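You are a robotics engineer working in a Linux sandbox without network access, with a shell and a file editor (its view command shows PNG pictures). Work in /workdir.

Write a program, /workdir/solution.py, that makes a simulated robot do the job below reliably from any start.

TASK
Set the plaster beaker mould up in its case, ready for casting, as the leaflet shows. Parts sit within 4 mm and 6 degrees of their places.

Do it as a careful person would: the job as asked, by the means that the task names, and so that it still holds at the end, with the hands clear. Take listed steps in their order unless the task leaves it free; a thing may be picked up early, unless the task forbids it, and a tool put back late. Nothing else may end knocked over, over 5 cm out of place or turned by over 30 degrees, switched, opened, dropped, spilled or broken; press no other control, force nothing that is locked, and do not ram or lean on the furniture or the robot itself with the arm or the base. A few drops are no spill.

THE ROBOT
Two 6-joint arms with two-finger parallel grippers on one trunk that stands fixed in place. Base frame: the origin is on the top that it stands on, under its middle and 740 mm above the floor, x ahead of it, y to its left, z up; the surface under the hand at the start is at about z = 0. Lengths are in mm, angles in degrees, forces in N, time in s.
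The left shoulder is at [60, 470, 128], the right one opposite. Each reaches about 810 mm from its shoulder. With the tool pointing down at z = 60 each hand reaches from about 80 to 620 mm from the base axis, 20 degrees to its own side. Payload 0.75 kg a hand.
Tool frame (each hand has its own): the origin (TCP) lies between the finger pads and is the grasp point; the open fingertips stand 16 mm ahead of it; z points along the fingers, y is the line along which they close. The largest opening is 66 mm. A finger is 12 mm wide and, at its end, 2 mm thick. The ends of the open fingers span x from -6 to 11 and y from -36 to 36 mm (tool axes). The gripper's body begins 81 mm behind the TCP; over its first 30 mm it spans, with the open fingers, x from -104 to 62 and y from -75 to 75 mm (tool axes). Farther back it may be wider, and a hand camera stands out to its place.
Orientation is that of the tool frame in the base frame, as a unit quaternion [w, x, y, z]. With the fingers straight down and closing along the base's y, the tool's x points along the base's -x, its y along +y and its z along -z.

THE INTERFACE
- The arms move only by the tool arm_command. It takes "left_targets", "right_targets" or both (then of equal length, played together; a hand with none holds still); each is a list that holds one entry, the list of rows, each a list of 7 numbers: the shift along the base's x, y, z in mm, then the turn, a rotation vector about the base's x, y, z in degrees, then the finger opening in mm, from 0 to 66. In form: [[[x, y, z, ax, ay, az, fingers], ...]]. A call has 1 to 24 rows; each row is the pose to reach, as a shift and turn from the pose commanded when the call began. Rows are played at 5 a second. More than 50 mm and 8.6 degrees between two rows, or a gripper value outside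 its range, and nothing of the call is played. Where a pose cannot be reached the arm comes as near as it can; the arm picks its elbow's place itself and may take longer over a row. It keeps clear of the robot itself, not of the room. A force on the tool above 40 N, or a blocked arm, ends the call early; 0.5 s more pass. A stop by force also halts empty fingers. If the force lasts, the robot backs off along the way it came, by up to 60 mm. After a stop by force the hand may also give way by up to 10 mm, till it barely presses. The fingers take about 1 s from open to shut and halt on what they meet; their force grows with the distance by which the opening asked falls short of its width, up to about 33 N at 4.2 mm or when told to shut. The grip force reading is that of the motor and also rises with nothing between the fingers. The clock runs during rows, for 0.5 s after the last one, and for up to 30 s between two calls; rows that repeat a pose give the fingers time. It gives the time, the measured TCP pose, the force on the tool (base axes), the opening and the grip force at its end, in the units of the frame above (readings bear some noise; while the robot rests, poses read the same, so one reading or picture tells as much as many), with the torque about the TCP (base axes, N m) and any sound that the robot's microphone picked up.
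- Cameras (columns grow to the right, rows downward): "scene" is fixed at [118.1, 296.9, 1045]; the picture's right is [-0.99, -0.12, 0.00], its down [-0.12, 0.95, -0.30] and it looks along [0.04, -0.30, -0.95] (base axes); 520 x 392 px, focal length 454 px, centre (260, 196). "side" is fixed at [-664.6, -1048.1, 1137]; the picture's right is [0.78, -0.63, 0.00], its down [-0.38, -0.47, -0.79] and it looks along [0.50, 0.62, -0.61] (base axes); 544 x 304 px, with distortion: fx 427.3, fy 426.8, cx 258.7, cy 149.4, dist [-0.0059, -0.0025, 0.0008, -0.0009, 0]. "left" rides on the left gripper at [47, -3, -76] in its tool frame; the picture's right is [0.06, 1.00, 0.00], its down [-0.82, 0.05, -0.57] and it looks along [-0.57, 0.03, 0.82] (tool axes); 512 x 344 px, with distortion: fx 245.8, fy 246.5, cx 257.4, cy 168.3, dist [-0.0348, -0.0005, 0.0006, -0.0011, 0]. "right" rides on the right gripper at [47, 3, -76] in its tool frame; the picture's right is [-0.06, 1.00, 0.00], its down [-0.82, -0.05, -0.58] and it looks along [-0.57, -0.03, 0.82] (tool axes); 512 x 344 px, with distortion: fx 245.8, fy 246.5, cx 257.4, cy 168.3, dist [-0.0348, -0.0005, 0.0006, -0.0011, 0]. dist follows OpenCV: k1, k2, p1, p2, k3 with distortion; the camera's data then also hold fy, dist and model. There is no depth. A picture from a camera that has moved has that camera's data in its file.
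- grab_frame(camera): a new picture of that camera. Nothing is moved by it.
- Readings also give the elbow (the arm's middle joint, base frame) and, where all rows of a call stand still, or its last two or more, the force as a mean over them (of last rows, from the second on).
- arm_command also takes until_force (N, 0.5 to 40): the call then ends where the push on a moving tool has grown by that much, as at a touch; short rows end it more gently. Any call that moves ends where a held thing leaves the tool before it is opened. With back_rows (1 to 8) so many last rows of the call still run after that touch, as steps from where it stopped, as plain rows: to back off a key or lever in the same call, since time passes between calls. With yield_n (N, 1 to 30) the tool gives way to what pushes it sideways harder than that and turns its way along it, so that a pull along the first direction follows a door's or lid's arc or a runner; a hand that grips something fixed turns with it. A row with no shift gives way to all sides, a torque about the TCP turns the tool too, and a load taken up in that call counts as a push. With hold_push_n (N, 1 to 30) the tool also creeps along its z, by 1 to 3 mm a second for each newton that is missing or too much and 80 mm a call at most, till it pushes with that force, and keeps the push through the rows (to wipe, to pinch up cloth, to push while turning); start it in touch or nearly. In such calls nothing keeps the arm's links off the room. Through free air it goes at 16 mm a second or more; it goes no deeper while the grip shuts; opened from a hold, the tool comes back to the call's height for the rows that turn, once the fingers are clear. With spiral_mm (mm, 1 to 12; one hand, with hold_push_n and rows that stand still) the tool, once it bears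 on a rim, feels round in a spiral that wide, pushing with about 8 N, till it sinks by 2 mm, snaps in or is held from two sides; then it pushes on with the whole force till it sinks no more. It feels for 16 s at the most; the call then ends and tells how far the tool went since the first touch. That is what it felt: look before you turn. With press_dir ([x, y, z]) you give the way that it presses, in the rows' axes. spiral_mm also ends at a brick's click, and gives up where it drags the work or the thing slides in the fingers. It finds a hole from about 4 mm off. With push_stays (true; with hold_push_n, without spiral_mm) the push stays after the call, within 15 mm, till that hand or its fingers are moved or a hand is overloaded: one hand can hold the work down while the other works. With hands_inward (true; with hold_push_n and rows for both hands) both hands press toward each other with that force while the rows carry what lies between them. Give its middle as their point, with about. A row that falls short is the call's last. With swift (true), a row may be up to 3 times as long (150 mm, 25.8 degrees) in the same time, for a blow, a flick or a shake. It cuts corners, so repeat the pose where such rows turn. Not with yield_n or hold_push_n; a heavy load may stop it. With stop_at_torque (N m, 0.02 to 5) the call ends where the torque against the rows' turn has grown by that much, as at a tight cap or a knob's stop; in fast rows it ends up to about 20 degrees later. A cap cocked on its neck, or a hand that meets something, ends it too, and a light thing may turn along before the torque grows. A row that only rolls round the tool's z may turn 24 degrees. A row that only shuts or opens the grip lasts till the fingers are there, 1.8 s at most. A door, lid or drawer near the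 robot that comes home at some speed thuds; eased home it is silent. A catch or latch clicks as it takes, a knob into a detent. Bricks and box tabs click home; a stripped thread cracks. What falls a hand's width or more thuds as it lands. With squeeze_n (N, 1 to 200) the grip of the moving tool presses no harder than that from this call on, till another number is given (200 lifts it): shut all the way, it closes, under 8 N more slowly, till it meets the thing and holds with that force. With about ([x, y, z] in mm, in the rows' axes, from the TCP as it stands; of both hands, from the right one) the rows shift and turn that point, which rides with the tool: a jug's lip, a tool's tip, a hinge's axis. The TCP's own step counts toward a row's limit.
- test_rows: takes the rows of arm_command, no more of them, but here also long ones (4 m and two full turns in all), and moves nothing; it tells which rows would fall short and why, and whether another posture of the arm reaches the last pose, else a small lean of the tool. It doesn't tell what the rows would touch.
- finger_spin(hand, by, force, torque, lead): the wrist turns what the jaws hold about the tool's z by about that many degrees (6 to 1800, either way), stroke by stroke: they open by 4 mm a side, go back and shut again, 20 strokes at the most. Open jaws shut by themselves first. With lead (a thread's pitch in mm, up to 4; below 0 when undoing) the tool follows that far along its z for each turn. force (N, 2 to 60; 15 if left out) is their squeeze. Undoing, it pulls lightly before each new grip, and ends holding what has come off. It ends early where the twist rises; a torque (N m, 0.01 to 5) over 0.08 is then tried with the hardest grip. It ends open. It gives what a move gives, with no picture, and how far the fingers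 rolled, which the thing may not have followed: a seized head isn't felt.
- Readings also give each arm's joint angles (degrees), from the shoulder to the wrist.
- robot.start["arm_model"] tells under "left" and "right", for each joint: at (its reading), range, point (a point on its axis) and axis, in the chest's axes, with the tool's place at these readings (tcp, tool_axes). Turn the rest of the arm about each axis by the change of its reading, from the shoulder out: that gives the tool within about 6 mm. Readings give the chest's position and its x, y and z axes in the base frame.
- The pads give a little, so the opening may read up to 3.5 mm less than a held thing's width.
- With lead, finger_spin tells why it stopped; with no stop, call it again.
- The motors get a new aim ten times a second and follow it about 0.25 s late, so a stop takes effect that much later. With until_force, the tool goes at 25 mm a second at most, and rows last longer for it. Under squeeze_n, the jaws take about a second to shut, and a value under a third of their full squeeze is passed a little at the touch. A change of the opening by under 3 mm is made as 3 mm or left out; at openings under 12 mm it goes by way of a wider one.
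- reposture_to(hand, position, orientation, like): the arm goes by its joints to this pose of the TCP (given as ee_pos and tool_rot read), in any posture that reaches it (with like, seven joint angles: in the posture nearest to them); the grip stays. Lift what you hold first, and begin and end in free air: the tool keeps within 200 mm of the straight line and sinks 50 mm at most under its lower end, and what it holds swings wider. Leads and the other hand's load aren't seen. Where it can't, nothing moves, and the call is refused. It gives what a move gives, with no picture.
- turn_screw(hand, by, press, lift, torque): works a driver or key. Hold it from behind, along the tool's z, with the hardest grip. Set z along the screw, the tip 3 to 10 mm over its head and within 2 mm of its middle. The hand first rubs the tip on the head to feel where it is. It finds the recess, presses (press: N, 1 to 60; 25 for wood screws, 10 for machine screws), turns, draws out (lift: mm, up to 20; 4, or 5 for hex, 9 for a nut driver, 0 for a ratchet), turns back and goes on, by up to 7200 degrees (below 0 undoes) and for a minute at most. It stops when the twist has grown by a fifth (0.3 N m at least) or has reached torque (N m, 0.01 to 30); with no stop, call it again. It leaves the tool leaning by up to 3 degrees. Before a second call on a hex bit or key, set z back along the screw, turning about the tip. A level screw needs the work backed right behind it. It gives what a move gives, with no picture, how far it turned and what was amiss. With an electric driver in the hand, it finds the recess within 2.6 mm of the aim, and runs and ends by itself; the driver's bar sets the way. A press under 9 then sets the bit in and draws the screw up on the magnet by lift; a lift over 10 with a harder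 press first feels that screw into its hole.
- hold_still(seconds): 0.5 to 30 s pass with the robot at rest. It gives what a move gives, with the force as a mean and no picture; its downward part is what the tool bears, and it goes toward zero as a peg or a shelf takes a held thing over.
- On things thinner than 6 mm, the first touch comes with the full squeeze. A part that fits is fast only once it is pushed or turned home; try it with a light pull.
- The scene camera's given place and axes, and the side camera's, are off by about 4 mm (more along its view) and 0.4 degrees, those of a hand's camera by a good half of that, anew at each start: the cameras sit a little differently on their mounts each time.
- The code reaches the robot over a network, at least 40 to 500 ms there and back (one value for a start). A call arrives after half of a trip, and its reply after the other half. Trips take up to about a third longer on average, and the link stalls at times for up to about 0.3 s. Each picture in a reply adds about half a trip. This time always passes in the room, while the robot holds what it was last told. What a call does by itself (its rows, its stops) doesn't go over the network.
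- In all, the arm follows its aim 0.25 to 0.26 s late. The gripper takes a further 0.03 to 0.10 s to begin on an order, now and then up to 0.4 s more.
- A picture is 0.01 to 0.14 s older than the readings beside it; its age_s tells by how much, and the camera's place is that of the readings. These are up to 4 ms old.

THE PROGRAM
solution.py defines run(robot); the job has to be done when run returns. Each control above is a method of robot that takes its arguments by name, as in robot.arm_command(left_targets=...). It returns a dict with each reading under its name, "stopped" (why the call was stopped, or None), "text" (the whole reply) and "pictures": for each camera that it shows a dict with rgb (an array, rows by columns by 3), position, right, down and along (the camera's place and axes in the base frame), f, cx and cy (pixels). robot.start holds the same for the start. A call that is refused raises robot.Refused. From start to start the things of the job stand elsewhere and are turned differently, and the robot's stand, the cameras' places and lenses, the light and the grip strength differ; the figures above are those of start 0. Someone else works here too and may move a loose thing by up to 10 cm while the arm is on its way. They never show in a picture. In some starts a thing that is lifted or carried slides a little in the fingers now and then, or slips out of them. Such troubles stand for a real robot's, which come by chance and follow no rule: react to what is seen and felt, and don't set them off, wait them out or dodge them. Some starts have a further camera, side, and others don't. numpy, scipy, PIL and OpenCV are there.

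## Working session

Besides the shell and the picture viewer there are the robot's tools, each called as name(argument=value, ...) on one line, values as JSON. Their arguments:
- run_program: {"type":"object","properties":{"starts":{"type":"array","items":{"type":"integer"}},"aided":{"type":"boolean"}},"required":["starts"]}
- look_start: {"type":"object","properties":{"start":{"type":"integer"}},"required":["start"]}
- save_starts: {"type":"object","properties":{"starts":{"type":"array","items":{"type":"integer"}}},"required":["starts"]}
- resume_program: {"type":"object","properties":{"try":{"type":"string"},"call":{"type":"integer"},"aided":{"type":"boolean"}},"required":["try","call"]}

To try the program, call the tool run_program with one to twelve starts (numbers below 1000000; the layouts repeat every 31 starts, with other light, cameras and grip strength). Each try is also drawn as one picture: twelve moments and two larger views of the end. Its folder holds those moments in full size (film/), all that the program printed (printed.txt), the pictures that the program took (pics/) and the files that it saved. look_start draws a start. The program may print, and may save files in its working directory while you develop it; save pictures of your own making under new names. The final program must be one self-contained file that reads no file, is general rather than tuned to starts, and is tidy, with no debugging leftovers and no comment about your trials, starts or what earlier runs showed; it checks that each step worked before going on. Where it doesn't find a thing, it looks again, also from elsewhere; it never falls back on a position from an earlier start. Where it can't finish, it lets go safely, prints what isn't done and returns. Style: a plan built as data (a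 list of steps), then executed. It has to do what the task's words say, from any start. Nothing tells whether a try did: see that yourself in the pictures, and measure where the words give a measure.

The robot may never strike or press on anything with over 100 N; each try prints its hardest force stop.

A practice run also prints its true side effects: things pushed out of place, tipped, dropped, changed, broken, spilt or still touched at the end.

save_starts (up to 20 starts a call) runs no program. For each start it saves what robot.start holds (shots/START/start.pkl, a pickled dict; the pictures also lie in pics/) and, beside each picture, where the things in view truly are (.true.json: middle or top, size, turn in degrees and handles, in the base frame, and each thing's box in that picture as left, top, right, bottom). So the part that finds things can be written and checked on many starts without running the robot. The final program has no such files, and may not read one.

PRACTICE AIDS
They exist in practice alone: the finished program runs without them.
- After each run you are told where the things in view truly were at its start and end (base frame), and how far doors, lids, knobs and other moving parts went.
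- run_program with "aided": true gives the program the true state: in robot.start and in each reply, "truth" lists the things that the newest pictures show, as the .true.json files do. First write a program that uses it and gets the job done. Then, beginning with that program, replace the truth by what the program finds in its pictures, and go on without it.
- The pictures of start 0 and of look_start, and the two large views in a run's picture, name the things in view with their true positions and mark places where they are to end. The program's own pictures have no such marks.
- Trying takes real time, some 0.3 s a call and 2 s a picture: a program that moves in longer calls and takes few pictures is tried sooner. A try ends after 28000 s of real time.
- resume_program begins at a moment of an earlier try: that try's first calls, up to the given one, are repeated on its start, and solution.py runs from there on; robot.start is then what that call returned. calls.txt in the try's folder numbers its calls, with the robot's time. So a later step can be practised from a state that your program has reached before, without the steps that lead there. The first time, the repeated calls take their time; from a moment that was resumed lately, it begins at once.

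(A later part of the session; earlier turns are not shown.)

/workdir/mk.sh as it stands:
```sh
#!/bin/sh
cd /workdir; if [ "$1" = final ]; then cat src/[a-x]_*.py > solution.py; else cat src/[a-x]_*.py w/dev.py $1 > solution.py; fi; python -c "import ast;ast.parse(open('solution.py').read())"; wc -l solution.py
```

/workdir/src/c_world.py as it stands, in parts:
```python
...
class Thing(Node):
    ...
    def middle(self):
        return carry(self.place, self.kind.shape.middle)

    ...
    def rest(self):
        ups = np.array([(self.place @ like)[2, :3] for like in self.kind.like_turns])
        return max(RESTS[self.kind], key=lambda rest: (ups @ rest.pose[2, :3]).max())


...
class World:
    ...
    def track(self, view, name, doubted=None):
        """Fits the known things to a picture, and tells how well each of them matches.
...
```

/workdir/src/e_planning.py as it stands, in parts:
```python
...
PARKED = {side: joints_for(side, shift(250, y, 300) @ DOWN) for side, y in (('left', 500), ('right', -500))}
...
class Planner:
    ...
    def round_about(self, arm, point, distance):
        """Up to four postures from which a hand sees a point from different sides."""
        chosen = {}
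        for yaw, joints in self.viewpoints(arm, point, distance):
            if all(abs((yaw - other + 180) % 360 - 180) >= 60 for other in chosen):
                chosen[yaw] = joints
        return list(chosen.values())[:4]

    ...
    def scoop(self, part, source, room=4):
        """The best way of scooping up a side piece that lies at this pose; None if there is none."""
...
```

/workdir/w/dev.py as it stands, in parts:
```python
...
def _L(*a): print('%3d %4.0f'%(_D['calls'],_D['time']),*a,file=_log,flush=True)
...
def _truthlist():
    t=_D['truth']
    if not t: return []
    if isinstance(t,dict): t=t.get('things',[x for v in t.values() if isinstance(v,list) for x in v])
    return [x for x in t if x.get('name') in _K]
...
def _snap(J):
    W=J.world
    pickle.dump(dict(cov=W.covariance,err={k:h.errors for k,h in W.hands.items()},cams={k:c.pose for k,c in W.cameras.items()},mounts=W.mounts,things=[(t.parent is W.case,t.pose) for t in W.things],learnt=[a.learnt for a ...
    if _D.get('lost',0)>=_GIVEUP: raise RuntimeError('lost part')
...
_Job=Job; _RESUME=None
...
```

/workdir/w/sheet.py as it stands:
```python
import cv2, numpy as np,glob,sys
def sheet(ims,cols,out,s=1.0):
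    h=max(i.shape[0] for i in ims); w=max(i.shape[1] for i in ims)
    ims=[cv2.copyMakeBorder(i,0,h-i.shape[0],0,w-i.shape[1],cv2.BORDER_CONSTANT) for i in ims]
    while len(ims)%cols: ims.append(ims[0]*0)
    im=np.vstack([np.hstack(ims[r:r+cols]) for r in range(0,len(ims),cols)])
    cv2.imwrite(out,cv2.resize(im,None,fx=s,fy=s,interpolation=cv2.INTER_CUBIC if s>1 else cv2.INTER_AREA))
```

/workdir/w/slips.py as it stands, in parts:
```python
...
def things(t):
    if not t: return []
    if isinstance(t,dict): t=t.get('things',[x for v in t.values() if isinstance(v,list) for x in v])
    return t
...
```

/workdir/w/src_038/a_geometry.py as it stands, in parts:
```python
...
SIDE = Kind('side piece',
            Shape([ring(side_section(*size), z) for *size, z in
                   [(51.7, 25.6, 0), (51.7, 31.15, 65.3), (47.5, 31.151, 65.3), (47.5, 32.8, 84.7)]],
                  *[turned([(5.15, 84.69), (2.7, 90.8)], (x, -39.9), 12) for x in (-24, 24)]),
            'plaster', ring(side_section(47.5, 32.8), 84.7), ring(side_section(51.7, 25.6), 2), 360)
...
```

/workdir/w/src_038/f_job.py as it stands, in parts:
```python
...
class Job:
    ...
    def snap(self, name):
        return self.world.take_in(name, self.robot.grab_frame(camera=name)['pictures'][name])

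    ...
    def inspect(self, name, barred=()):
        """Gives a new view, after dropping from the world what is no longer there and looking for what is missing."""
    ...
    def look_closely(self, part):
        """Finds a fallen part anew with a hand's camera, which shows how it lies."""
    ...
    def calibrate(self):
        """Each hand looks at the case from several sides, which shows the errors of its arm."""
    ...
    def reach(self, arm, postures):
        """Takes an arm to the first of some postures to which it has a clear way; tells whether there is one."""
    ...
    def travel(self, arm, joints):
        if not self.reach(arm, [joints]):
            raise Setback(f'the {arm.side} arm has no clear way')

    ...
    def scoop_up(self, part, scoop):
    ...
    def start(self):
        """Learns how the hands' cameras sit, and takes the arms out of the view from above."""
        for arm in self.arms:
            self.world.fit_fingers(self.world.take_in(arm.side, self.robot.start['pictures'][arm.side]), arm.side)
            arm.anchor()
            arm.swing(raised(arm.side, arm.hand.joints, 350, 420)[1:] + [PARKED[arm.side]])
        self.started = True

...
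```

View /workdir/runs/038_start108/film.png

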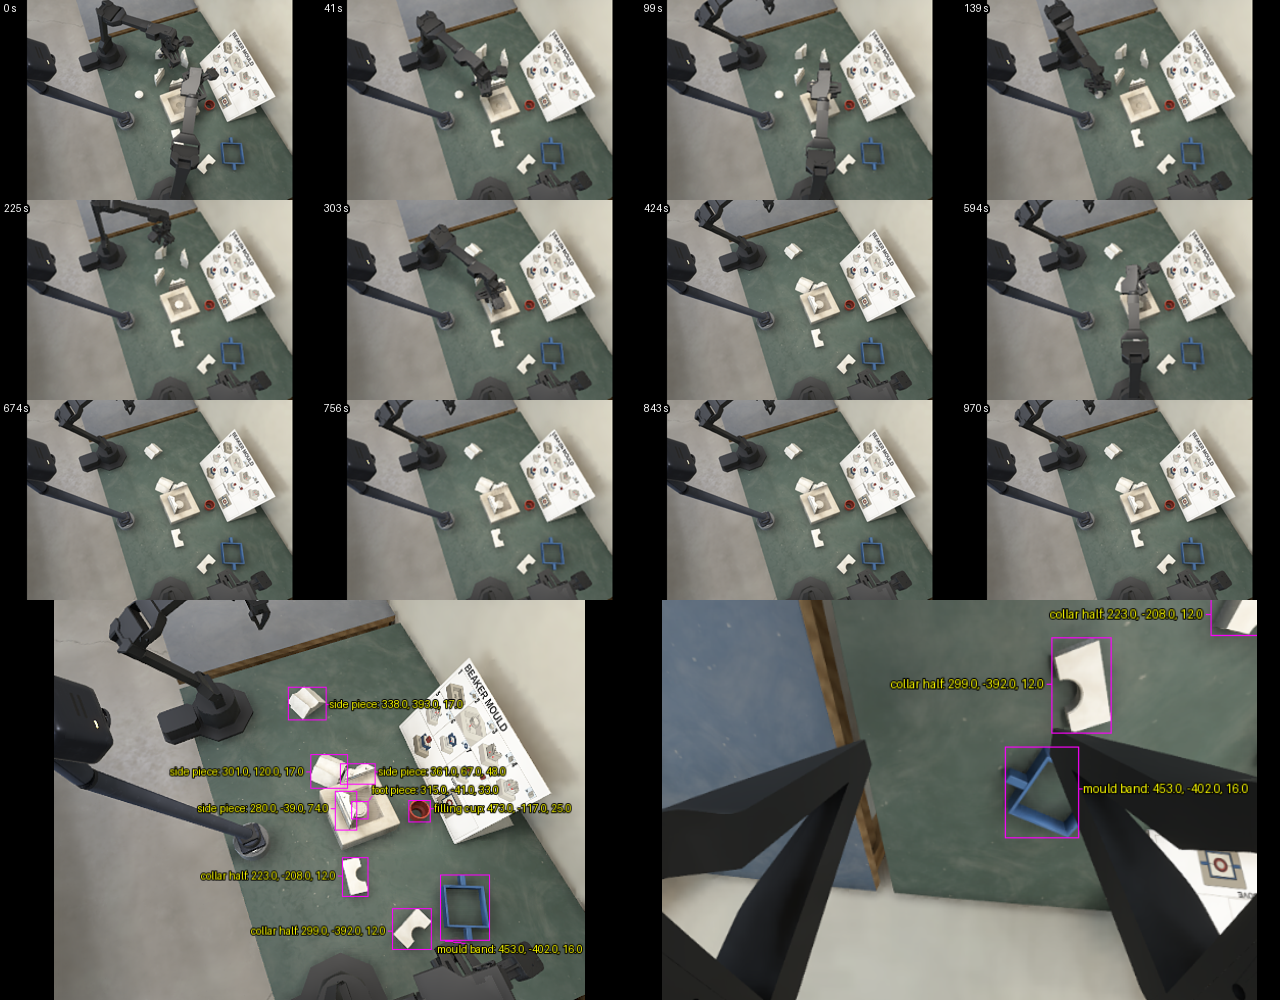

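```bash
cd /workdir; ls runs/038_start108 runs/038_start108/film; ls runs/038_start108/pics | grep png | tr '\n' ' '; echo; cut -c1-150 runs/038_start108/calls.txt | sed -n 1,200p; cat w/cs.py
```

```text
runs/038_start108:
calls.txt
film
film.png
pics
printed.txt
solution.py

runs/038_start108/film:
00_0s.png
01_41s.png
02_99s.png
03_139s.png
04_225s.png
05_303s.png
06_424s.png
07_594s.png
08_674s.png
09_756s.png
10_843s.png
11_970s.png
000_left.png 000_right.png 000_scene.png 000_side.png 009_scene.png 013_left.png 018_left.png 022_left.png 026_left.png 036_right.png 039_right.png 042_right.png 045_right.png 049_scene.png 053_left.png 056_left.png 062_left.png 068_left.png 069_right.png 071_left.png 072_right.png 077_left.png 078_right.png 081_left.png 082_right.png 091_scene.png 094_left.png 097_left.png 101_left.png 110_scene.png 114_left.png 116_left.png 122_left.png 130_left.png 131_right.png 134_left.png 135_right.png 140_left.png 141_right.png 144_left.png 145_right.png 149_left.png 150_right.png 158_scene.png 161_left.png 163_left.png 171_left.png 178_scene.png 180_left.png 185_left.png 191_left.png 195_scene.png 198_left.png 204_left.png 208_right.png 213_right.png 217_right.png 222_right.png 226_right.png 229_left.png 232_scene.png 236_left.png 246_scene.png 250_left.png 260_scene.png 264_left.png 274_scene.png 278_left.png 288_scene.png 292_left.png 301_scene.png 305_left.png 314_scene.png 318_left.png 327_scene.png 331_left.png 
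1 1.2 s reposture_to
2 7.0 s arm_command
3 8.7 s arm_command
4 10.1 s reposture_to
5 15.9 s arm_command
6 17.9 s arm_command
7 18.4 s grab_frame
8 29.9 s arm_command
9 34.6 s arm_command
10 35.0 s grab_frame
11 41.5 s arm_command
12 44.2 s arm_command
13 44.7 s grab_frame
14 50.8 s arm_command
15 51.9 s arm_command
16 52.3 s grab_frame
17 58.6 s arm_command
18 61.6 s arm_command
19 62.0 s grab_frame
20 68.2 s arm_command
21 74.0 s arm_command
22 75.7 s arm_command
23 81.7 s arm_command
24 87.1 s arm_command
25 87.5 s grab_frame
26 93.0 s arm_command
27 93.4 s grab_frame
28 99.2 s arm_command
29 99.8 s grab_frame
30 105.5 s arm_command
31 106.0 s grab_frame
32 112.2 s arm_command
33 114.0 s arm_command
34 114.5 s grab_frame
35 121.5 s arm_command
36 126.7 s arm_command
37 127.2 s grab_frame
38 130.4 s arm_command
39 130.9 s grab_frame
40 134.1 s arm_command
41 136.2 s arm_command
42 139.0 s arm_command
43 141.8 s arm_command
44 142.3 s grab_frame
45 148.8 s arm_command
46 151.4 s arm_command
47 157.8 s arm_command
48 158.2 s grab_frame
49 159.0 s grab_frame
50 165.4 s arm_command
51 165.8 s grab_frame
52 166.6 s grab_frame
53 175.2 s arm_command
54 177.3 s arm_command
55 177.9 s grab_frame
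56 178.6 s grab_frame
57 181.7 s arm_command
58 184.7 s arm_command
59 185.1 s grab_frame
60 185.8 s grab_frame
61 190.0 s arm_command
62 195.9 s arm_command
63 201.0 s arm_command
64 203.8 s arm_command
65 209.6 s arm_command
66 210.8 s arm_command
67 211.2 s grab_frame
68 217.5 s arm_command
69 221.3 s arm_command
70 221.7 s grab_frame
71 224.8 s arm_command
72 225.4 s grab_frame
73 229.3 s arm_command
74 232.0 s arm_command
75 234.8 s arm_command
76 235.2 s grab_frame
77 239.2 s arm_command
78 240.4 s reposture_to
79 243.2 s arm_command
80 245.6 s arm_command
81 251.5 s arm_command
82 255.5 s arm_command
83 256.0 s grab_frame
84 267.0 s arm_command
85 270.1 s arm_command
86 270.6 s grab_frame
87 273.6 s arm_command
88 274.1 s grab_frame
89 278.0 s arm_command
90 280.0 s arm_command
91 282.6 s arm_command
92 285.4 s arm_command
93 285.8 s grab_frame
94 292.4 s arm_command
95 298.1 s arm_command
96 302.5 s arm_command
97 309.6 s arm_command
98 315.4 s arm_command
99 317.4 s arm_command
100 317.9 s grab_frame
101 318.6 s grab_frame
102 322.5 s arm_command
103 323.0 s grab_frame
104 323.6 s grab_frame
105 326.5 s arm_command
106 332.3 s arm_command
107 335.9 s arm_command
108 336.4 s grab_frame
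109 337.1 s grab_frame
110 343.6 s arm_command
111 345.9 s arm_command
112 346.4 s grab_frame
113 347.1 s grab_frame
114 350.9 s arm_command
115 354.2 s arm_command
116 354.7 s grab_frame
117 355.4 s grab_frame
118 358.7 s arm_command
119 364.6 s arm_command
120 366.9 s arm_command
121 369.7 s arm_command
122 375.6 s arm_command
123 378.6 s arm_command
124 379.1 s grab_frame
125 385.4 s arm_command
126 387.6 s arm_command
127 388.1 s grab_frame
128 391.0 s arm_command
129 391.5 s grab_frame
130 394.0 s arm_command
131 397.4 s arm_command
132 399.4 s arm_command
133 401.3 s arm_command
134 404.1 s arm_command
135 406.8 s arm_command
136 407.3 s grab_frame
137 412.0 s arm_command
138 413.1 s reposture_to
139 415.9 s arm_command
140 421.8 s arm_command
141 424.0 s arm_command
142 424.4 s grab_frame
143 435.8 s arm_command
144 436.2 s grab_frame
145 444.7 s arm_command
146 450.7 s arm_command
147 454.1 s arm_command
148 454.5 s grab_frame
149 462.7 s arm_command
150 466.0 s arm_command
151 479.1 s arm_command
152 485.0 s arm_command
153 485.5 s grab_frame
154 489.5 s arm_command
155 495.4 s arm_command
156 501.2 s arm_command
157 501.7 s grab_frame
158 513.2 s arm_command
159 514.6 s arm_command
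160 515.0 s grab_frame
161 523.4 s arm_command
162 524.7 s arm_command
163 530.8 s arm_command
164 534.2 s arm_command
165 534.8 s grab_frame
166 542.6 s arm_command
167 545.9 s arm_command
168 550.2 s arm_command
169 550.7 s grab_frame
170 556.2 s arm_command
171 562.3 s arm_command
172 565.5 s arm_command
173 565.9 s grab_frame
174 573.4 s arm_command
175 576.6 s arm_command
176 581.1 s arm_command
177 581.6 s grab_frame
178 588.1 s arm_command
179 594.1 s arm_command
180 596.1 s arm_command
181 596.5 s grab_frame
182 604.5 s arm_command
183 606.6 s arm_command
184 612.2 s arm_command
185 612.8 s grab_frame
186 620.0 s arm_command
187 623.8 s arm_command
188 624.2 s grab_frame
189 630.8 s arm_command
190 631.2 s grab_frame
191 637.7 s arm_command
192 643.5 s arm_command
193 645.7 s arm_command
194 646.1 s grab_frame
195 650.4 s arm_command
196 652.4 s arm_command
197 654.9 s arm_command
198 656.1 s reposture_to
199 659.4 s arm_command
200 665.5 s arm_command
exec(open('/workdir/w/sheet.py').read())
import os,sys
fs=[f for f in sorted(glob.glob('/workdir/runs/%s/pics/*.png'%sys.argv[1])) if int(sys.argv[2])<=int(os.path.basename(f)[:3])<=int(sys.argv[3])]
ims=[]
for f in fs:
    im=cv2.resize(cv2.imread(f),(512,344)); cv2.putText(im,os.path.basename(f)[:-4],(8,40),0,1.1,(0,255,255),2); ims.append(im)
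c=max(3,int(np.ceil(np.sqrt(len(ims))))); sheet(ims,c,sys.argv[4] if len(sys.argv)>4 else '/workdir/w/a.png',3.1/c); print(len(ims))
```

```bash
cd /workdir && python w/cs.py 038_start108 91 110 w/a.png; python w/cs.py 038_start108 158 264 w/b.png
```

```text
5
23
```

View /workdir/w/a.png

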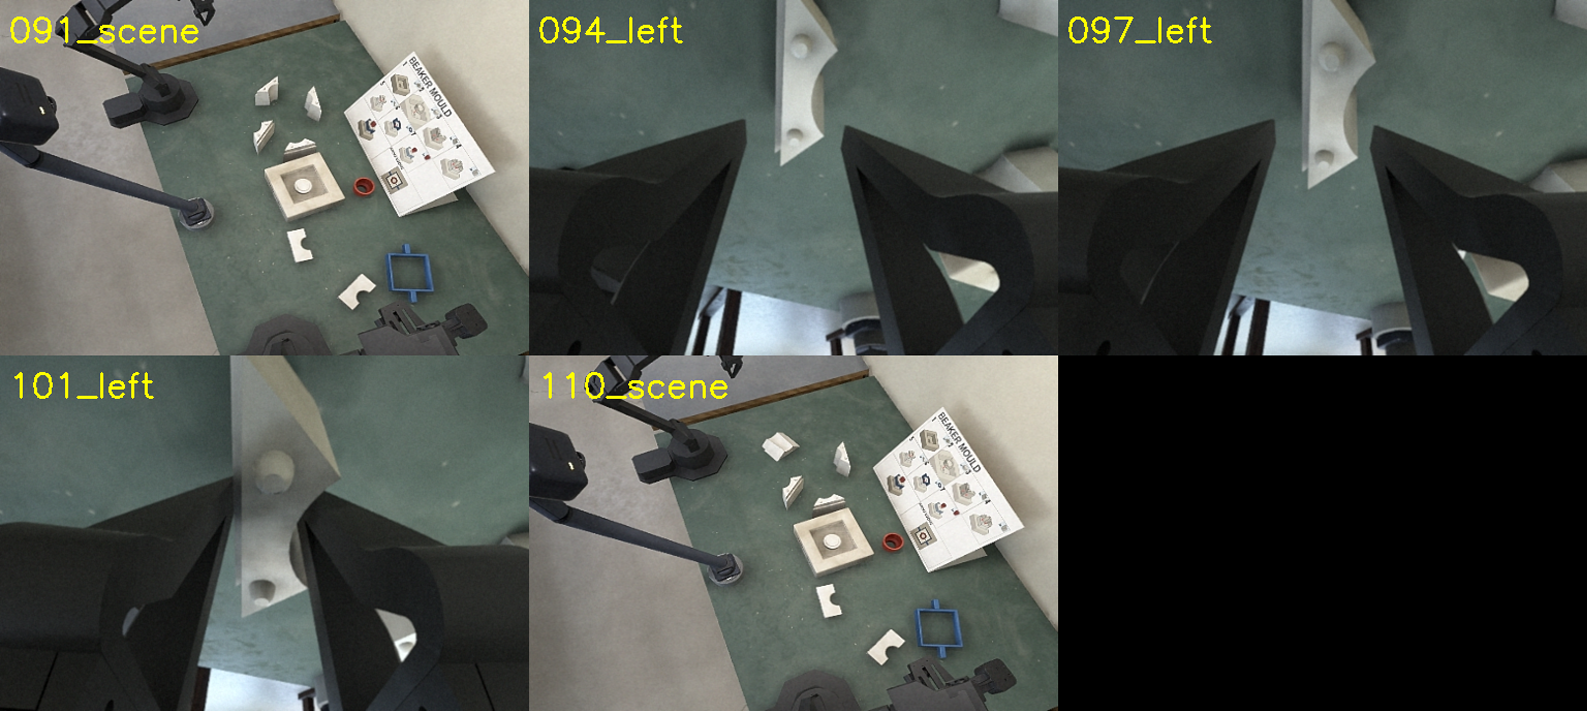

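View /workdir/w/b.png

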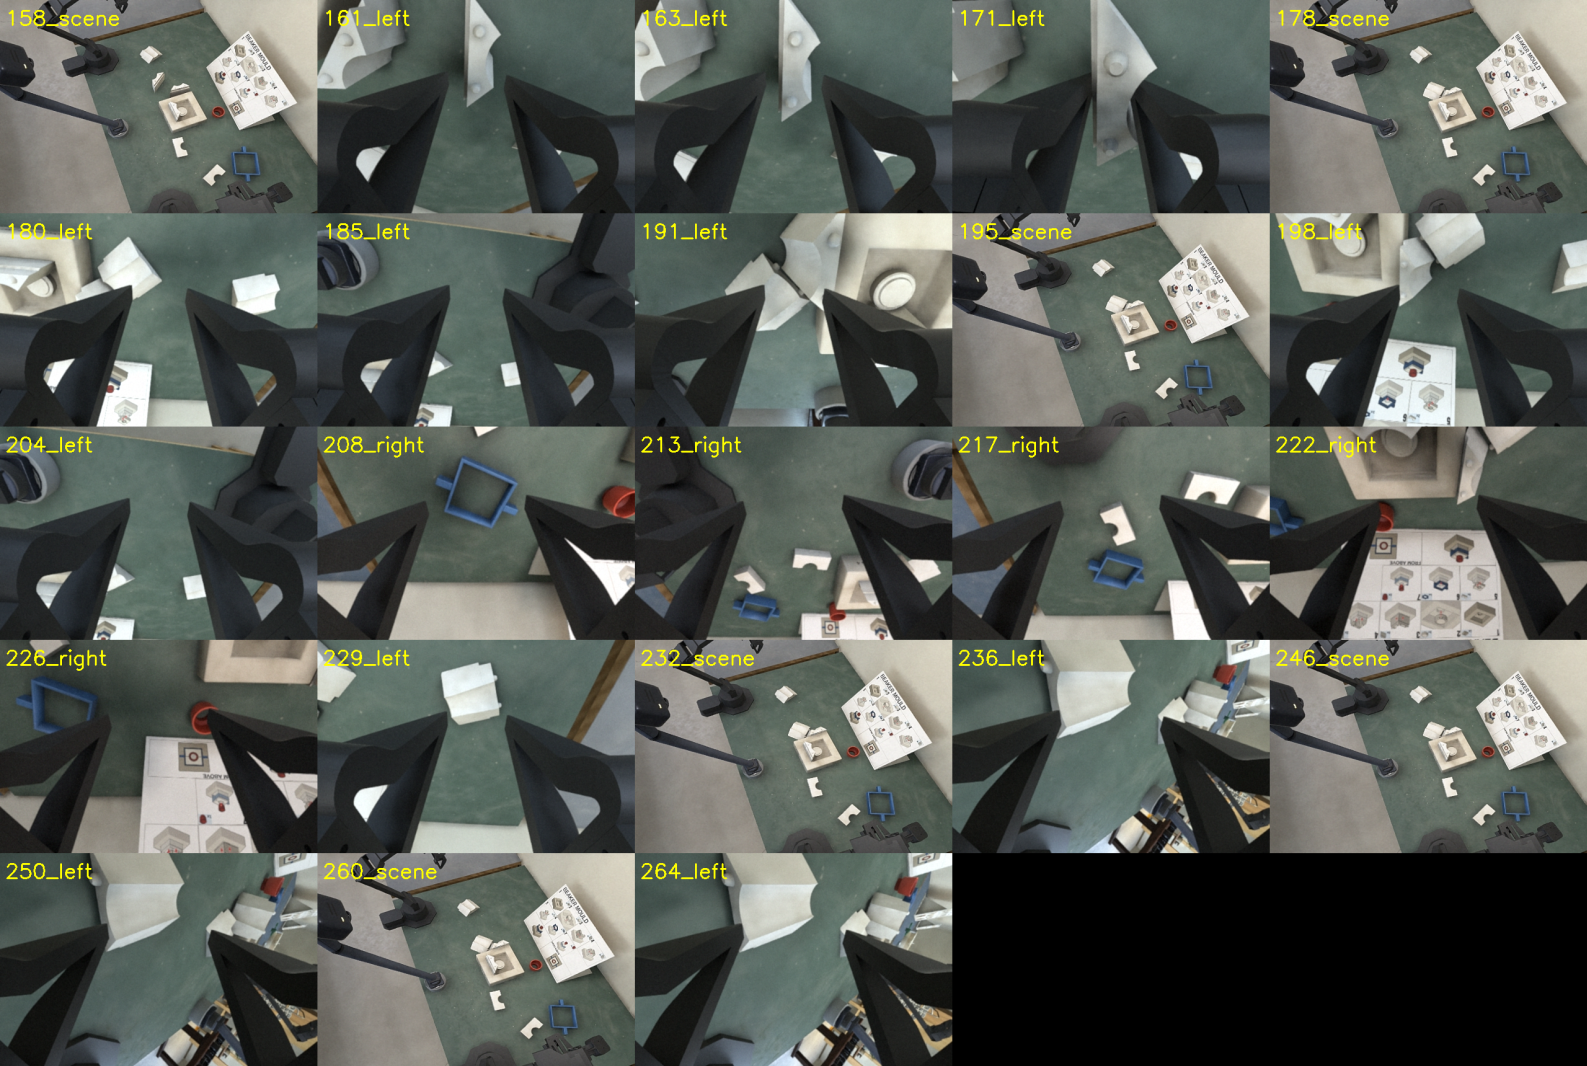

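```bash
cd /workdir && cat src/b_vision.py
```

```text
# ---------------------------------------------------------------- pictures

def read_at(image, pixels, outside=0.0):
    pixels = np.atleast_2d(pixels).astype(np.float32)
    grid = pixels if pixels.ndim == 3 else pixels[None]
    values = np.concatenate([cv2.remap(image, grid[k:k + 30000], None, cv2.INTER_LINEAR, borderValue=(outside,) * 3)
                             for k in range(0, len(grid), 30000)])
    return values if pixels.ndim == 3 else values[0]


def blur(image, sigma):
    return cv2.GaussianBlur(image, (0, 0), sigma)


def camera_pose(picture):
    axes = np.array([picture['right'], picture['down'], picture['along']]).T
    return pose_from(Rotation.from_matrix(axes).as_matrix(), picture['position'])


class View:
    """An undistorted picture. Its paint maps are 1 on a colour class and -1 on the green table."""

    def __init__(self, picture):
        self.focal = np.array([picture['f'], picture.get('fy', picture['f'])])
        self.centre = np.array([picture['cx'], picture['cy']]) - 0.5
        rgb = np.ascontiguousarray(picture['rgb'], np.float32)
        self.size = np.array(rgb.shape[1::-1])
        if picture.get('dist') is not None:
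            lens = np.array([[self.focal[0], 0, self.centre[0]], [0, self.focal[1], self.centre[1]], [0, 0, 1]])
            maps = cv2.initUndistortRectifyMap(lens, np.array(picture['dist'], float), None, lens,
                                               rgb.shape[1::-1], cv2.CV_32FC1)
            rgb = np.clip(cv2.remap(rgb, *maps, cv2.INTER_CUBIC, borderMode=cv2.BORDER_REPLICATE), 0, 255)
        grain = np.percentile(np.linalg.norm(np.diff(blur(rgb, 0.7), axis=1), axis=2), 30)
        rgb = rgb * np.clip(min(1.1 / (grain + 0.01), 170 / (np.percentile(rgb, 90) + 1)), 1, 2.5).item()
        self.rgb = blur(rgb, 0.7)
        red, green, blue = np.log(blur(rgb, 1.0) + 6).transpose(2, 0, 1)
        greenness, warmth, light = green - (red + blue) / 2, red - blue, (red + green + blue) / 3
        on_table = (greenness > 0.07) & (abs(warmth) < 0.25) & (light > 3.7)
        table_green, table_light = ((np.median(greenness[on_table]), np.median(light[on_table]))
                                    if on_table.mean() > 0.03 else (0.11, 4.2))
        blueness = ramp(-warmth, 0.22, 0.42)
        redness = ramp(warmth, 0.35, 0.6) * ramp(-greenness, 0.05, 0.15)
        plain = (1 - blueness) * (1 - redness)
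        table = plain * ramp(greenness - table_green, -0.062, -0.028) * ramp(table_light - light, -0.6, -0.4)
        plaster = plain * (1 - table) * ramp(light - table_light, -0.3, 0.0)
        self.paint = {'plaster': plaster - table, 'blue': blueness - table, 'red': redness - table,
                      'black': ramp(table_light - light, -0.3, 0.8) * 2 - 1}
        self.glow = {'plaster': plaster * ramp(light, table_light - 0.3, np.percentile(light, 99.5)),
                     'blue': blueness, 'red': redness}
        for maps in (self.paint, self.glow):
            maps.update({name: image.astype(np.float32) for name, image in maps.items()})
        self._ridges = None

    def project(self, points):
        return points[..., :2] / np.maximum(points[..., 2:], 1) * self.focal + self.centre

    def rays(self, pixels):
        return np.c_[(pixels - self.centre) / self.focal, np.ones(len(pixels))]

    def shows(self, pixels, margin=4):
        return ((pixels > margin) & (pixels < self.size - 1 - margin)).all(-1)

    def ridges(self):
        """Edge strength from 0 to 1, for eight directions of the edge's normal."""
        if self._ridges is None:
            gx, gy = (cv2.Sobel(self.rgb, cv2.CV_32F, *order, ksize=3) / 8 for order in ((1, 0), (0, 1)))
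            xx, xy, yy = (gx * gx).mean(2), (gx * gy).mean(2), (gy * gy).mean(2)
            along = [c * c * xx + 2 * c * s * xy + s * s * yy for c, s in arc(1, 0, 157.5, 8).tolist()]
            self._ridges = [ramp(np.sqrt(np.maximum(7 * a - 6 * (xx + yy), 0)), 1, 7) for a in along]
        return self._ridges

    def nearest_edge(self, pixels, normals, reach):
        """Offset along each normal of the likeliest edge within reach, and its strength."""
        steps = np.arange(-reach - 1.5, reach + 1.51, 0.5)
        line = pixels[:, None] + normals[:, None] * steps[:, None]
        across = normals[:, None, ::-1] * (-1.2, 1.2)
        profile = (read_at(self.rgb, line - across) + read_at(self.rgb, line) + read_at(self.rgb, line + across)) / 3
        slope = np.linalg.norm(profile[:, 2:] - profile[:, :-2], axis=2) / 1.73
        slope *= self.shows(line[:, 1:-1], 1.5)
        before, at, after = slope[:, :-2], slope[:, 1:-1], slope[:, 2:]
        merit = (at >= before) * (at > after) * np.sqrt(at) * np.exp(-0.5 * (steps[2:-2] / (0.6 * reach)) ** 2)
        best = np.arange(len(pixels)), merit.argmax(1)
        bend = np.minimum(before[best] - 2 * at[best] + after[best], -1e-6)
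        fine = 0.25 * np.clip((before[best] - after[best]) / bend, -1, 1)
        return steps[2:-2][best[1]] + fine, at[best] * (merit[best] > 0)


class Blockers:
    """The faces that solids turn to a camera, for telling what they hide."""

    def __init__(self, solids):
        self.solids = []
        for shape, pose in solids:
            faces = carry(pose, shape.corners)[shape.triangles]
            normals = np.cross(faces[:, 1] - faces[:, 0], faces[:, 2] - faces[:, 0])
            depths = (normals * faces[:, 0]).sum(1)
            front = (depths < -1e-6) & (faces[:, :, 2].max(1) > 5)
            if front.any():
                faces = faces[front]
                flat = faces[:, :, :2] / np.maximum(faces[:, :, 2:], 0.01)
                sides = np.cross(faces, np.roll(faces, -1, 1)).transpose(1, 2, 0).astype(np.float32)
                self.solids.append((flat.min((0, 1)), flat.max((0, 1)), sides, normals[front], depths[front]))

    def hide(self, points):
        rays = points / points[:, 2:]
        hidden = np.zeros(len(points), bool)
        for low, high, sides, normals, depths in self.solids:
            near = np.flatnonzero(~hidden & ((rays[:, :2] >= low) & (rays[:, :2] <= high)).all(1))
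            ray, face = np.nonzero((rays[near].astype(np.float32) @ sides <= 0).all(0))
            ray = near[ray]
            depth = depths[face] / np.minimum((rays[ray] * normals[face]).sum(1), -1e-9)
            hidden[ray[depth < points[ray, 2] - 1]] = True
        return hidden


@dataclass(frozen=True)
class Match:
    """How well a thing's edges lie on a picture."""
    samples: int = 0
    sharp: float = 0.0      # share of the samples that lie on an edge
    filled: float = 0.0     # from -1 (table inside its outline) to 1 (its own colour)

    @property
    def seen(self):
        return self.samples >= 25

    @property
    def good(self):
        return self.seen and self.sharp > (0.42 if self.filled > 0.2 else 0.55)

    @property
    def bad(self):
        return self.seen and self.sharp < (0.3 if self.filled > -0.1 else 0.5)


class Edges:
    """Points along the edges of one thing that a camera should see, in the thing's frame."""

    def __init__(self, view, paint, points, tangents, outer):
        self.view, self.paint, self.points, self.tangents, self.outer = view, paint, points, tangents, outer

    @classmethod
    def of_shape(cls, view, kind, pose, blockers):
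        shape = kind.shape
        corners = carry(pose, shape.corners)
        front = (shape.normals @ pose[:3, :3].T * corners[shape.quads[:, 0]]).sum(1) < 0
        left, right = front[shape.edges[:, 2]], front[shape.edges[:, 3]]
        chosen = ((left != right) | (shape.sharp & left)) & (corners[shape.edges[:, :2], 2].min(1) > 10)
        ends = np.where(left[:, None], shape.edges[:, :2], shape.edges[:, 1::-1])[chosen]
        pixels = view.project(corners)
        lengths = np.minimum(np.linalg.norm(pixels[ends[:, 1]] - pixels[ends[:, 0]], axis=1), 900)
        run = np.r_[0, np.cumsum(lengths)]
        marks = np.arange(0.5, run[-1], np.clip(run[-1] / 250, 2, 5))
        edge = np.searchsorted(run, marks) - 1
        start, end = shape.corners[ends[edge].T]
        points = start + (end - start) * ((marks - run[edge]) / lengths[edge])[:, None]
        keep = view.shows(view.project(carry(pose, points)))
        keep[keep] = ~blockers.hide(carry(pose, points[keep]))
        edges = cls(view, kind.paint, points[keep], unit(end - start)[keep], (left != right)[chosen][edge][keep])
        pixels, normals = edges.project(pose)
        edges.outer &= ~blockers.hide(view.rays(pixels + 2.5 * normals) * 5000)
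        return edges

    @classmethod
    def of_fingers(cls, view, opening):
        points, tangents = [], []
        for side in (-1, 1):
            line = (FINGER_EDGE + (0, opening / 2, 0)) * (1, side, 1)
            for i, begin, end, count in ((0, 0.35, 0.95, 14), (2, 0.15, 0.85, 6), (3, 0.06, 0.8, 16)):
                points += list(line[i] + np.linspace(begin, end, count)[:, None] * (line[i + 1] - line[i]))
                tangents += [unit(line[i + 1] - line[i]) * side] * count
        return cls(view, 'black', np.array(points), np.array(tangents), np.ones(len(points), bool))

    def project(self, pose):
        """Pixels and outward normals, with the thing at this pose before the camera."""
        pixels = self.view.project(carry(pose, self.points))
        along = unit(self.view.project(carry(pose, self.points + 0.1 * self.tangents)) - pixels)
        return pixels, along[:, ::-1] * (-1, 1)

    def equations(self, pose, reach):
        """Normal equations for the twist of the thing that brings its edges onto the picture's."""
        pixels, normals = self.project(pose)
        offsets, strengths = self.view.nearest_edge(pixels, normals, reach)
        points = carry(pose, self.points)
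        gain = normals * self.view.focal / points[:, 2:]
        gain = np.c_[gain, -(gain * points[:, :2]).sum(1) / points[:, 2]] @ pose[:3, :3]
        rows = np.c_[gain, np.cross(self.points, gain) * RADIAN]
        weights = np.minimum(strengths / 10, 1) ** 2 / (1 + (4 * offsets / reach) ** 2) / (reach / 2) ** 2
        weights *= ~contested(pixels, normals, offsets)
        return rows.T @ (rows * weights[:, None]), rows.T @ (weights * offsets)

    def match(self, pose):
        if len(self.points) == 0:
            return Match()
        pixels, normals = self.project(pose)
        offsets, strengths = self.view.nearest_edge(pixels, normals, 2.5)
        weights = np.where(self.outer, 1, 0.5)
        inside = read_at(self.view.paint[self.paint], pixels - 1.5 * normals)
        return Match(len(pixels), np.average((abs(offsets) < 1) * ramp(strengths, 1, 3), weights=weights),
                     np.average(inside, weights=weights))


def contested(pixels, normals, offsets):
    """Which samples have found an edge that lies nearer to another, parallel line of their shape."""
    apart = (pixels + offsets[:, None] * normals)[:, None] - pixels
    across = abs(apart[..., 0] * normals[:, 0] + apart[..., 1] * normals[:, 1])
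    along = abs(apart[..., 0] * normals[:, 1] - apart[..., 1] * normals[:, 0])
    return ((across < abs(offsets)[:, None] - 0.7) & (along < 3) & (abs(normals @ normals.T) > 0.95)).any(1)


def ridge_numbers(normals):
    return np.round(np.arctan2(normals[:, 1], normals[:, 0]) * 8 / np.pi).astype(int) % 8


def seek(view, sighted, covariance, frame):
    """The twist, in a frame given before the camera, that best lays some edges onto the picture.

    It draws twists from the covariance and narrows the draw round the best of them.
    """
    rng = np.random.default_rng(0)
    points = np.vstack([carry(inverse(frame) @ pose, edges.points) for edges, pose in sighted])
    normals = np.vstack([edges.project(pose)[1] for edges, pose in sighted])
    paints = np.concatenate([np.where(edges.outer, edges.paint, '') for edges, _ in sighted])
    some = rng.permutation(len(points))[:220]
    points, normals, paints = points[some], normals[some], paints[some]
    directions = ridge_numbers(normals)
    covariance = covariance + 1e-6 * np.eye(6)
    mean, spread = np.zeros(6), 1.7 * covariance
    for count, width in ((2500, 5), (700, 4), (500, 3), (400, 2), (400, 1.3)):
        twists = mean + rng.standard_normal((count, 6)) @ np.linalg.cholesky(spread).T
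        twists[0] = mean
        moved = points @ Rotation.from_rotvec(twists[:, 3:], degrees=True).as_matrix().transpose(0, 2, 1)
        pixels = view.project(carry(frame, moved + twists[:, None, :3]))
        score = -0.004 * (twists @ np.linalg.inv(covariance) * twists).sum(1)
        for k in np.unique(directions):
            ridge = blur(cv2.dilate(view.ridges()[k], None), width)
            score += read_at(ridge, pixels[:, directions == k], 0.1).sum(1) / len(points)
        for paint in set(paints) - {''}:
            image, own = blur(view.paint[paint], 0.7 * width), paints == paint
            inside, outside = (read_at(image, pixels[:, own] + k * width * normals[own]) for k in (-1, 1))
            score += 0.5 * (inside - outside).sum(1) / len(points)
        best = twists[np.argsort(-score)[:20]]
        mean, spread = best[:5].mean(0), np.cov(best.T) + 0.04 * spread
    return best[0]


def along_outline(outline, count):
    """Evenly spaced points on an outline, and their outward directions."""
    steps = np.roll(outline, -1, 0) - outline
    lengths = np.linalg.norm(steps, axis=1)
    run = np.r_[0, np.cumsum(lengths)]
    marks = (np.arange(count) + 0.5) * run[-1] / count
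    k = np.searchsorted(run, marks) - 1
    normal = unit(np.cross(outline, np.roll(outline, -1, 0)).sum(0))
    return outline[k] + steps[k] * ((marks - run[k]) / lengths[k])[:, None], unit(np.cross(steps[k], normal))


def scan(view, camera, rest, cells, yaws, taken, count):
    """The likeliest spots on the table for a resting thing, with its middle in one of the cells."""
    free = np.float32(~taken)
    paint, glow = view.paint[rest.kind.paint] * free, view.glow[rest.kind.paint]
    margin = 14 if rest.kind is LEAFLET else 3
    (top, top_out), (base, base_out) = along_outline(rest.top, 28), along_outline(rest.base, 14)
    probes = np.vstack([top - margin * top_out, base - margin * base_out, top + (margin + 2) * top_out])
    middles = carry(inverse(camera), ring(cells, 0)).astype(np.float32)[:, None]

    def pixels_at(chosen, points, yaw):
        return view.project(middles[chosen] + (carry(turn('z', yaw), points) @ camera[:3, :3]).astype(np.float32))

    hopeful = np.flatnonzero(read_at(paint, pixels_at(slice(None), probes[:42], yaws[0])).max(1) > 0.5)
    found = []
    for yaw in yaws if len(hopeful) else ():
        likely = hopeful[read_at(paint, pixels_at(hopeful, probes[:42:6], yaw)).mean(1) > 0.3]
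        if len(likely):
            pixels = pixels_at(likely, probes, yaw)
            clear = read_at(free, pixels[:, :28]) * read_at(free, pixels[:, 42:])
            contrast = (read_at(glow, pixels[:, :28]) - read_at(glow, pixels[:, 42:])) * clear
            score = read_at(paint, pixels[:, :42]).mean(1) + 1.5 * np.clip(contrast, -0.5, 0.5).mean(1)
            found += [(score[k], *cells[likely[k]], yaw) for k in np.argsort(-score)[:150]]
    found, spots = np.array(sorted(found, reverse=True)).reshape(-1, 4), []
    while len(found) and len(spots) < count and found[0, 0] > 0.7:
        _, x, y, yaw = found[0]
        spots.append(standing(x, y, yaw))
        period = rest.period or 1
        apart = abs((found[:, 3] - yaw + period / 2) % period - period / 2)
        found = found[(np.hypot(found[:, 1] - x, found[:, 2] - y) > 7 * margin) | (apart > 35)]
    return spots


def scan_by_edges(view, camera, rest, ground, reach, ridges):
    """The likeliest spots for a thing that rests on ground of its own colour, within reach of a frame there."""
    cells = np.mgrid[-reach:reach:2.5, -reach:reach:2.5].reshape(2, -1).T
    moves, found = (ring(cells, 0) @ ground[:3, :3].T @ camera[:3, :3]).astype(np.float32)[:, None], []
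    for yaw in range(0, rest.period or 1, 8):
        seen = inverse(camera) @ ground @ turn('z', yaw) @ rest.pose
        edges = Edges.of_shape(view, rest.kind, seen, Blockers([(rest.kind.shape, seen)]))
        if len(edges.points) >= 25:
            directions = ridge_numbers(edges.project(seen)[1][::3])
            pixels = view.project(moves + carry(seen, edges.points[::3]).astype(np.float32))
            score = np.hstack([read_at(ridges[k], pixels[:, directions == k]) for k in np.unique(directions)]).mean(1)
            found.append((-score.max(), ground @ standing(*cells[score.argmax()], yaw)))
    return [spot for _, spot in sorted(found, key=first)[:3]]


def fit_resting(view, camera, rest, spot, solids):
    """Refines the pose of a resting thing; gives it with the merit of the fit."""
    kind, free = rest.kind, adjoint(inverse(rest.pose))[:, [0, 1, 5]]
    seen = inverse(camera) @ spot @ rest.pose
    for reaches in [(9, 7, 5)] * int(seen[2, 3] < 500) + [(6, 4, 3), (3, 2, 2)]:
        edges = Edges.of_shape(view, kind, seen, Blockers(solids + [(kind.shape, seen)]))
        if len(edges.points) < 10:
            return None, 0.0
        for reach in reaches:
            matrix, vector = edges.equations(seen, reach)
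            spot = spot @ standing(*np.linalg.solve(free.T @ matrix @ free + 0.05 * np.eye(3), free.T @ vector))
            seen = inverse(camera) @ spot @ rest.pose
    (pixels, normals), match = edges.project(seen), edges.match(seen)
    beyond = read_at(view.paint[kind.paint], (pixels + 2.5 * normals)[edges.outer]) if edges.outer.any() else [0]
    return spot @ rest.pose, match.seen * (match.sharp + 0.5 * match.filled - 0.3 * np.mean(beyond))


def silhouette(view, solids):
    mask = np.zeros(view.size[::-1], np.uint8)
    for shape, pose in solids:
        corners = carry(pose, shape.corners)
        pixels = np.clip(view.project(corners), -9999, 9999).round().astype(np.int32)
        for quad in shape.quads[corners[shape.quads, 2].min(1) > 5]:
            cv2.fillConvexPoly(mask, pixels[quad], 1)
    return mask > 0
```

```bash
cd /workdir && ls -t w | head -40; diff runs/037_start100/solution.py w/final_038.py | tail -22 | cut -c1-260; sed -n 194,215p runs/038_start108/calls.txt; grep -l "NOTE scoop" runs/*/log.txt
```

```text
b.png
a.png
src_038
final_038.py
e20.py
src_036
final_036.py
final_034.py
cs.py
src_034
t51.py
t50.py
src_032
unused.py
src_031
e15.py
t47.py
src_030
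e14.py
t46.py
t45.py
e13.py
t44.py
t43.py
dev.py
e12.py
bd3.pkl
t42.py
x7.py
bd2.pkl
t41.py
t40.py
bd.pkl
t39.py
t38.py
x6.py
e11.py
e10.py
t37.py
e9.py
<     _L('NOTE',tag,'w %.1f'%arm.hand.opening,'tip',(arm.hand.place@FINGER_TIP)[:3,3],t and {k:t[k] for k in('centre','yaw','tilt')})
< _wrap(_Job,'scoop_up',before=lambda J,p,s:_L('NOTE scoop',s.arm.side,p.rest.tipped,s.steepness,s.tilt,s.yaw,p.middle))
< _wrap(Planner,'shove',lambda P,s,p:_L('NOTE shove %.0fs'%_D['dt'],p.middle,'%.0f'%yaw_of(p.place),s and (s.arm.side,carry(s.move,p.middle),'%.0f'%yaw_of(s.move@p.place))))
< _wrap(Planner,'_turning',lambda P,t,p:t and _L('NOTE turning %.0fs'%_D['dt'],t.arm.side,t.width,p.rest.tipped,p.middle,'slants %.0f %.0f'%(180-lean_of(p.place@t.grip),180-lean_of(t.seat@t.grip)),t.seat[:3,3]))
< _wrap(_Job,'look_closely',lambda J,r,p:_L('NOTE lies',p.rest.tipped,p.middle,'%.0f'%yaw_of(p.place)))
< 
< _KEEP=True
< del PLAN[1:]
< _run2=run
< def run(robot):
<     global Job
<     pics={c:robot.grab_frame(camera=c)['pictures'][c] for c in('scene','left','right')}
<     robot.start=dict(robot.hold_still(seconds=0.5),pictures=pics); del SEARCH_POINTS[:]
<     def mk(r):
<         J=_Job(r); J.world.things[4].last_seen=(370,20); J.start(); J.inspect('scene'); J.calibrate(); return J
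<     Job=mk; _run2(robot)
< _wrap(World,'find_on_case',lambda W,r,v,n,t:_L('NOTE on case %.1fs'%_D['dt'],t.pose is not None and (t.middle,t.rest.tipped)))
< PLAN.insert(0,Step('aside',FOOT,standing(6,23,0,FLOOR)))
< def _aft(J,r,st):
<     if st.what=='aside': J.withdraw(); J.world.forget(J.seated.pop(st))
< _wrap(_Job,'attempt',_aft)
< _GIVEUP=1; SETBACKS_A_STEP=2
194 646.1 s grab_frame
195 650.4 s arm_command
196 652.4 s arm_command
197 654.9 s arm_command
198 656.1 s reposture_to
199 659.4 s arm_command
200 665.5 s arm_command
201 671.3 s arm_command
202 673.4 s arm_command
203 673.8 s grab_frame
204 680.4 s arm_command
205 686.1 s arm_command
206 688.3 s arm_command
207 688.8 s grab_frame
208 693.1 s arm_command
209 695.0 s arm_command
210 697.0 s arm_command
211 698.2 s reposture_to
212 701.6 s arm_command
213 707.6 s arm_command
214 713.3 s arm_command
215 715.5 s arm_command
runs/022_start21/log.txt
runs/033_start82/log.txt
```

```bash
cd /workdir && grep -A14 "NOTE scoop" runs/033_start82/log.txt | cut -c1-200; grep -A14 "NOTE scoop" runs/022_start21/log.txt | grep -v pic | cut -c1-160 | head -50
cat > w/e21.py <<'E'

_KEEP=True
_run2=run
def _try(J):
    W=J.world
    for t in W.things[5:9]: t.last_seen=(330,100)
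    J.start(); J.inspect('scene'); J.calibrate(); J.inspect('scene'); _snap(J)
    for t in W.things[5:9]: _L('NOTE',t.pose is not None and (t.middle,t.rest.tipped))
    _L('NOTE',[{k:t[k] for k in('centre','yaw','tilt')} for t in _truthlist() if t['name']=='side piece'])
    for arm in J.arms:
        for j in J.planner.round_about(arm,(360,70,40),190):
            if J.reach(arm,[j]): W.track(J.snap(arm.side),arm.side)
        J.travel(arm,PARKED[arm.side])
    _snap(J)
    p=max([t for t in W.known if t.kind is SIDE],key=lambda t:t.middle[1])
    J.look_closely(p); _snap(J)
    J.scoop_up(p,J.planner.scoop(p,p.place))
def run(robot):
    global _run
    pics={c:robot.grab_frame(camera=c)['pictures'][c] for c in('scene','left','right')}
    robot.start=dict(robot.hold_still(seconds=0.5),pictures=pics)
    _run=lambda r:_try(_Job(r)); _run2(robot)
E
./mk.sh w/e21.py
```

```text
278  689 NOTE scoop left -93.45 45 24 0 [ 238.9  116.1   14.1]
282  704   pic130 left 0.1s ca1:30/84/94 si6:177/97/91 | chg [-0.3  0.0 -0.1  0.0  0.0  0.0] err [-0.0  0.5  1.0  0.3] tilt 94
283  708   slide miss [ 1.4 -0.2 -2.3  0.3 -0.3 -0.3] F [-1.2 -0.3  1.2] w 65.8
284  709   slide miss [ 0.9  0.1 -2.8  0.1 -0.2 -0.1] F [-0.5  6.5 -0.4] w 65.9
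285  712   slide miss [ 0.7  3.4 -2.2  0.5 -0.2  0.3] F [ 0.6 -5.3 -0.4] w 65.9
287  719   fingers 42 -> 41.9 0.3
288  724   slide miss [-0.3  0.3 -0.3  0.3 -0.2 -0.2] F [-0.1  4.5 -1.3] w 41.9
289  726   fingers 0 -> 23.8 33.0
290  728   slide miss [ 0.5  1.5  1.6  0.3 -0.6 -0.2] F [-0.2 -5.8 -3.5] w 23.8
291  728   pic131 left 0.2s si6:299/30/44! | chg [ 0.0  0.0 -0.0  0.0  0.0  0.0] err [-0.9 -1.8 -1.4  2.8] tilt 40
291  728   pic132 left 0.2s si6:311/66/73 | chg [ 1.0  1.0  0.9  6.7  1.7 -1.7] err [ 0.1 -0.9 -0.4  0.3] tilt 40
291  728   pic133 left 0.2s si6:263/71/69 | chg [ 1.2  1.7  1.1  8.1  1.5 -1.8] err [ 0.2 -0.2 -0.2  0.5] tilt 40
297  760   watcher 0.7s [  12.6 -100.0  130.9]
299  760   pic134 left 0.3s ca1:38/87/68 si6:258/59/78 | chg [-1.3  0.2  0.3 -0.3  3.7 -0.1] err [-0.8  0.7  1.5  0.5] tilt 3
299  760   pic135 right 0.1s ca1:56/56/25 si6:161/76/97 | chg [ 0.3 -0.1  0.1 -0.4 -0.4  0.0] err [-0.5  0.6  1.5  0.5] tilt 3
 35  766 NOTE scoop right 90 45 -8 0 [  62.5 -224.4   16.8]
 38  776   slide miss [-1.8 -0.1 -2.3  0.2  0.0  0.4] F [ 1.8 -6.8  9.3] w 64.9
 39  778   slide miss [-1.8 -0.1 -2.3  0.2  0.0  0.4] F [ 1.0 -7.0  9.7] w 64.9
 40  780   slide miss [-2.5 -1.8 -3.0 -0.6  0.5  0.1] F [ 1.2 -0.2  4.0] w 66.0
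 42  786 NOTE raised w 66.0 tip [  54.7 -219.4   72.7] {'centre': [49.0, -208.0, 38.0], 'yaw': 60.0, 'tilt': 56}
 43  788   fingers 42 -> 42.1 0.1
 44  792   slide miss [-1.4  0.3  0.7  0.1  0.3 -0.1] F [-1.0 -0.5 -1.3] w 42.1
 45  792 NOTE around w 42.1 tip [  40.3 -211.7   53.3] {'centre': [38.0, -203.0, 38.0], 'yaw': 61.0, 'tilt': 56}
 46  794   fingers 0 -> 17.7 25.4
 47  797   slide miss [-2.2  1.6  1.4  0.4  0.0 -0.1] F [ 3.8  2.8 -2.1] w 17.5
 52  810   slide miss [ 0.7 -0.4  0.3  0.2 -0.3  0.0] F [-0.1 -2.8 -2.6] w 17.5
2262 solution.py
```

resume_program(try="038_start108", call=142, aided=true)

```text
start 108: the program ran to its end; ended at 679 s after 74 calls; force stops 1, the hardest at 51 N; side effects: none; picture: runs/039_start108/film.png
truly, at the start (base frame, mm): foot piece middle [129.0, 124.0, 13.0], turned -42.0 degrees; side piece middle [280.0, 178.0, 46.0], turned 36.0 degrees; side piece middle [380.0, 329.0, 46.0], turned -158.0 degrees; side piece middle [359.0, 84.0, 46.0], turned -7.0 degrees; side piece middle [481.0, 228.0, 46.0], turned 75.0 degrees; collar half middle [223.0, -208.0, 12.0], turned -101.0 degrees; collar half middle [299.0, -392.0, 12.0], turned -160.0 degrees; mould band middle [453.0, -402.0, 16.0], turned 64.0 degrees; filling cup middle [473.0, -117.0, 25.0], turned -12.0 degrees; mould case middle [316.0, -42.0, 31.0], turned -93.0 degrees; leaflet middle [648.0, -44.0, 133.0], turned -97.0 degrees
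truly, at the end (base frame, mm): foot piece middle [315.0, -41.0, 33.0], turned -15.0 degrees; side piece middle [301.0, 120.0, 17.0], turned 40.0 degrees; side piece middle [338.0, 393.0, 17.0], turned -163.0 degrees; side piece middle [361.0, 67.0, 48.0], turned -3.0 degrees; side piece middle [280.0, -39.0, 74.0], turned -93.0 degrees; collar half middle [223.0, -208.0, 12.0], turned -101.0 degrees; collar half middle [299.0, -392.0, 12.0], turned -160.0 degrees; mould band middle [453.0, -402.0, 16.0], turned 64.0 degrees; filling cup middle [473.0, -117.0, 25.0], turned -12.0 degrees
CRASH ^^^^^
  File "solution.py", line 1151, in play
    raise Setback(reply['stopped'] or f'the {self.side} arm fell short')
<run_path>.Setback: stopped in row 7 (left hand): the force on the tool passed its limit at 51 N (the readings are from after the stop); the commanded pose is now the measured one
```

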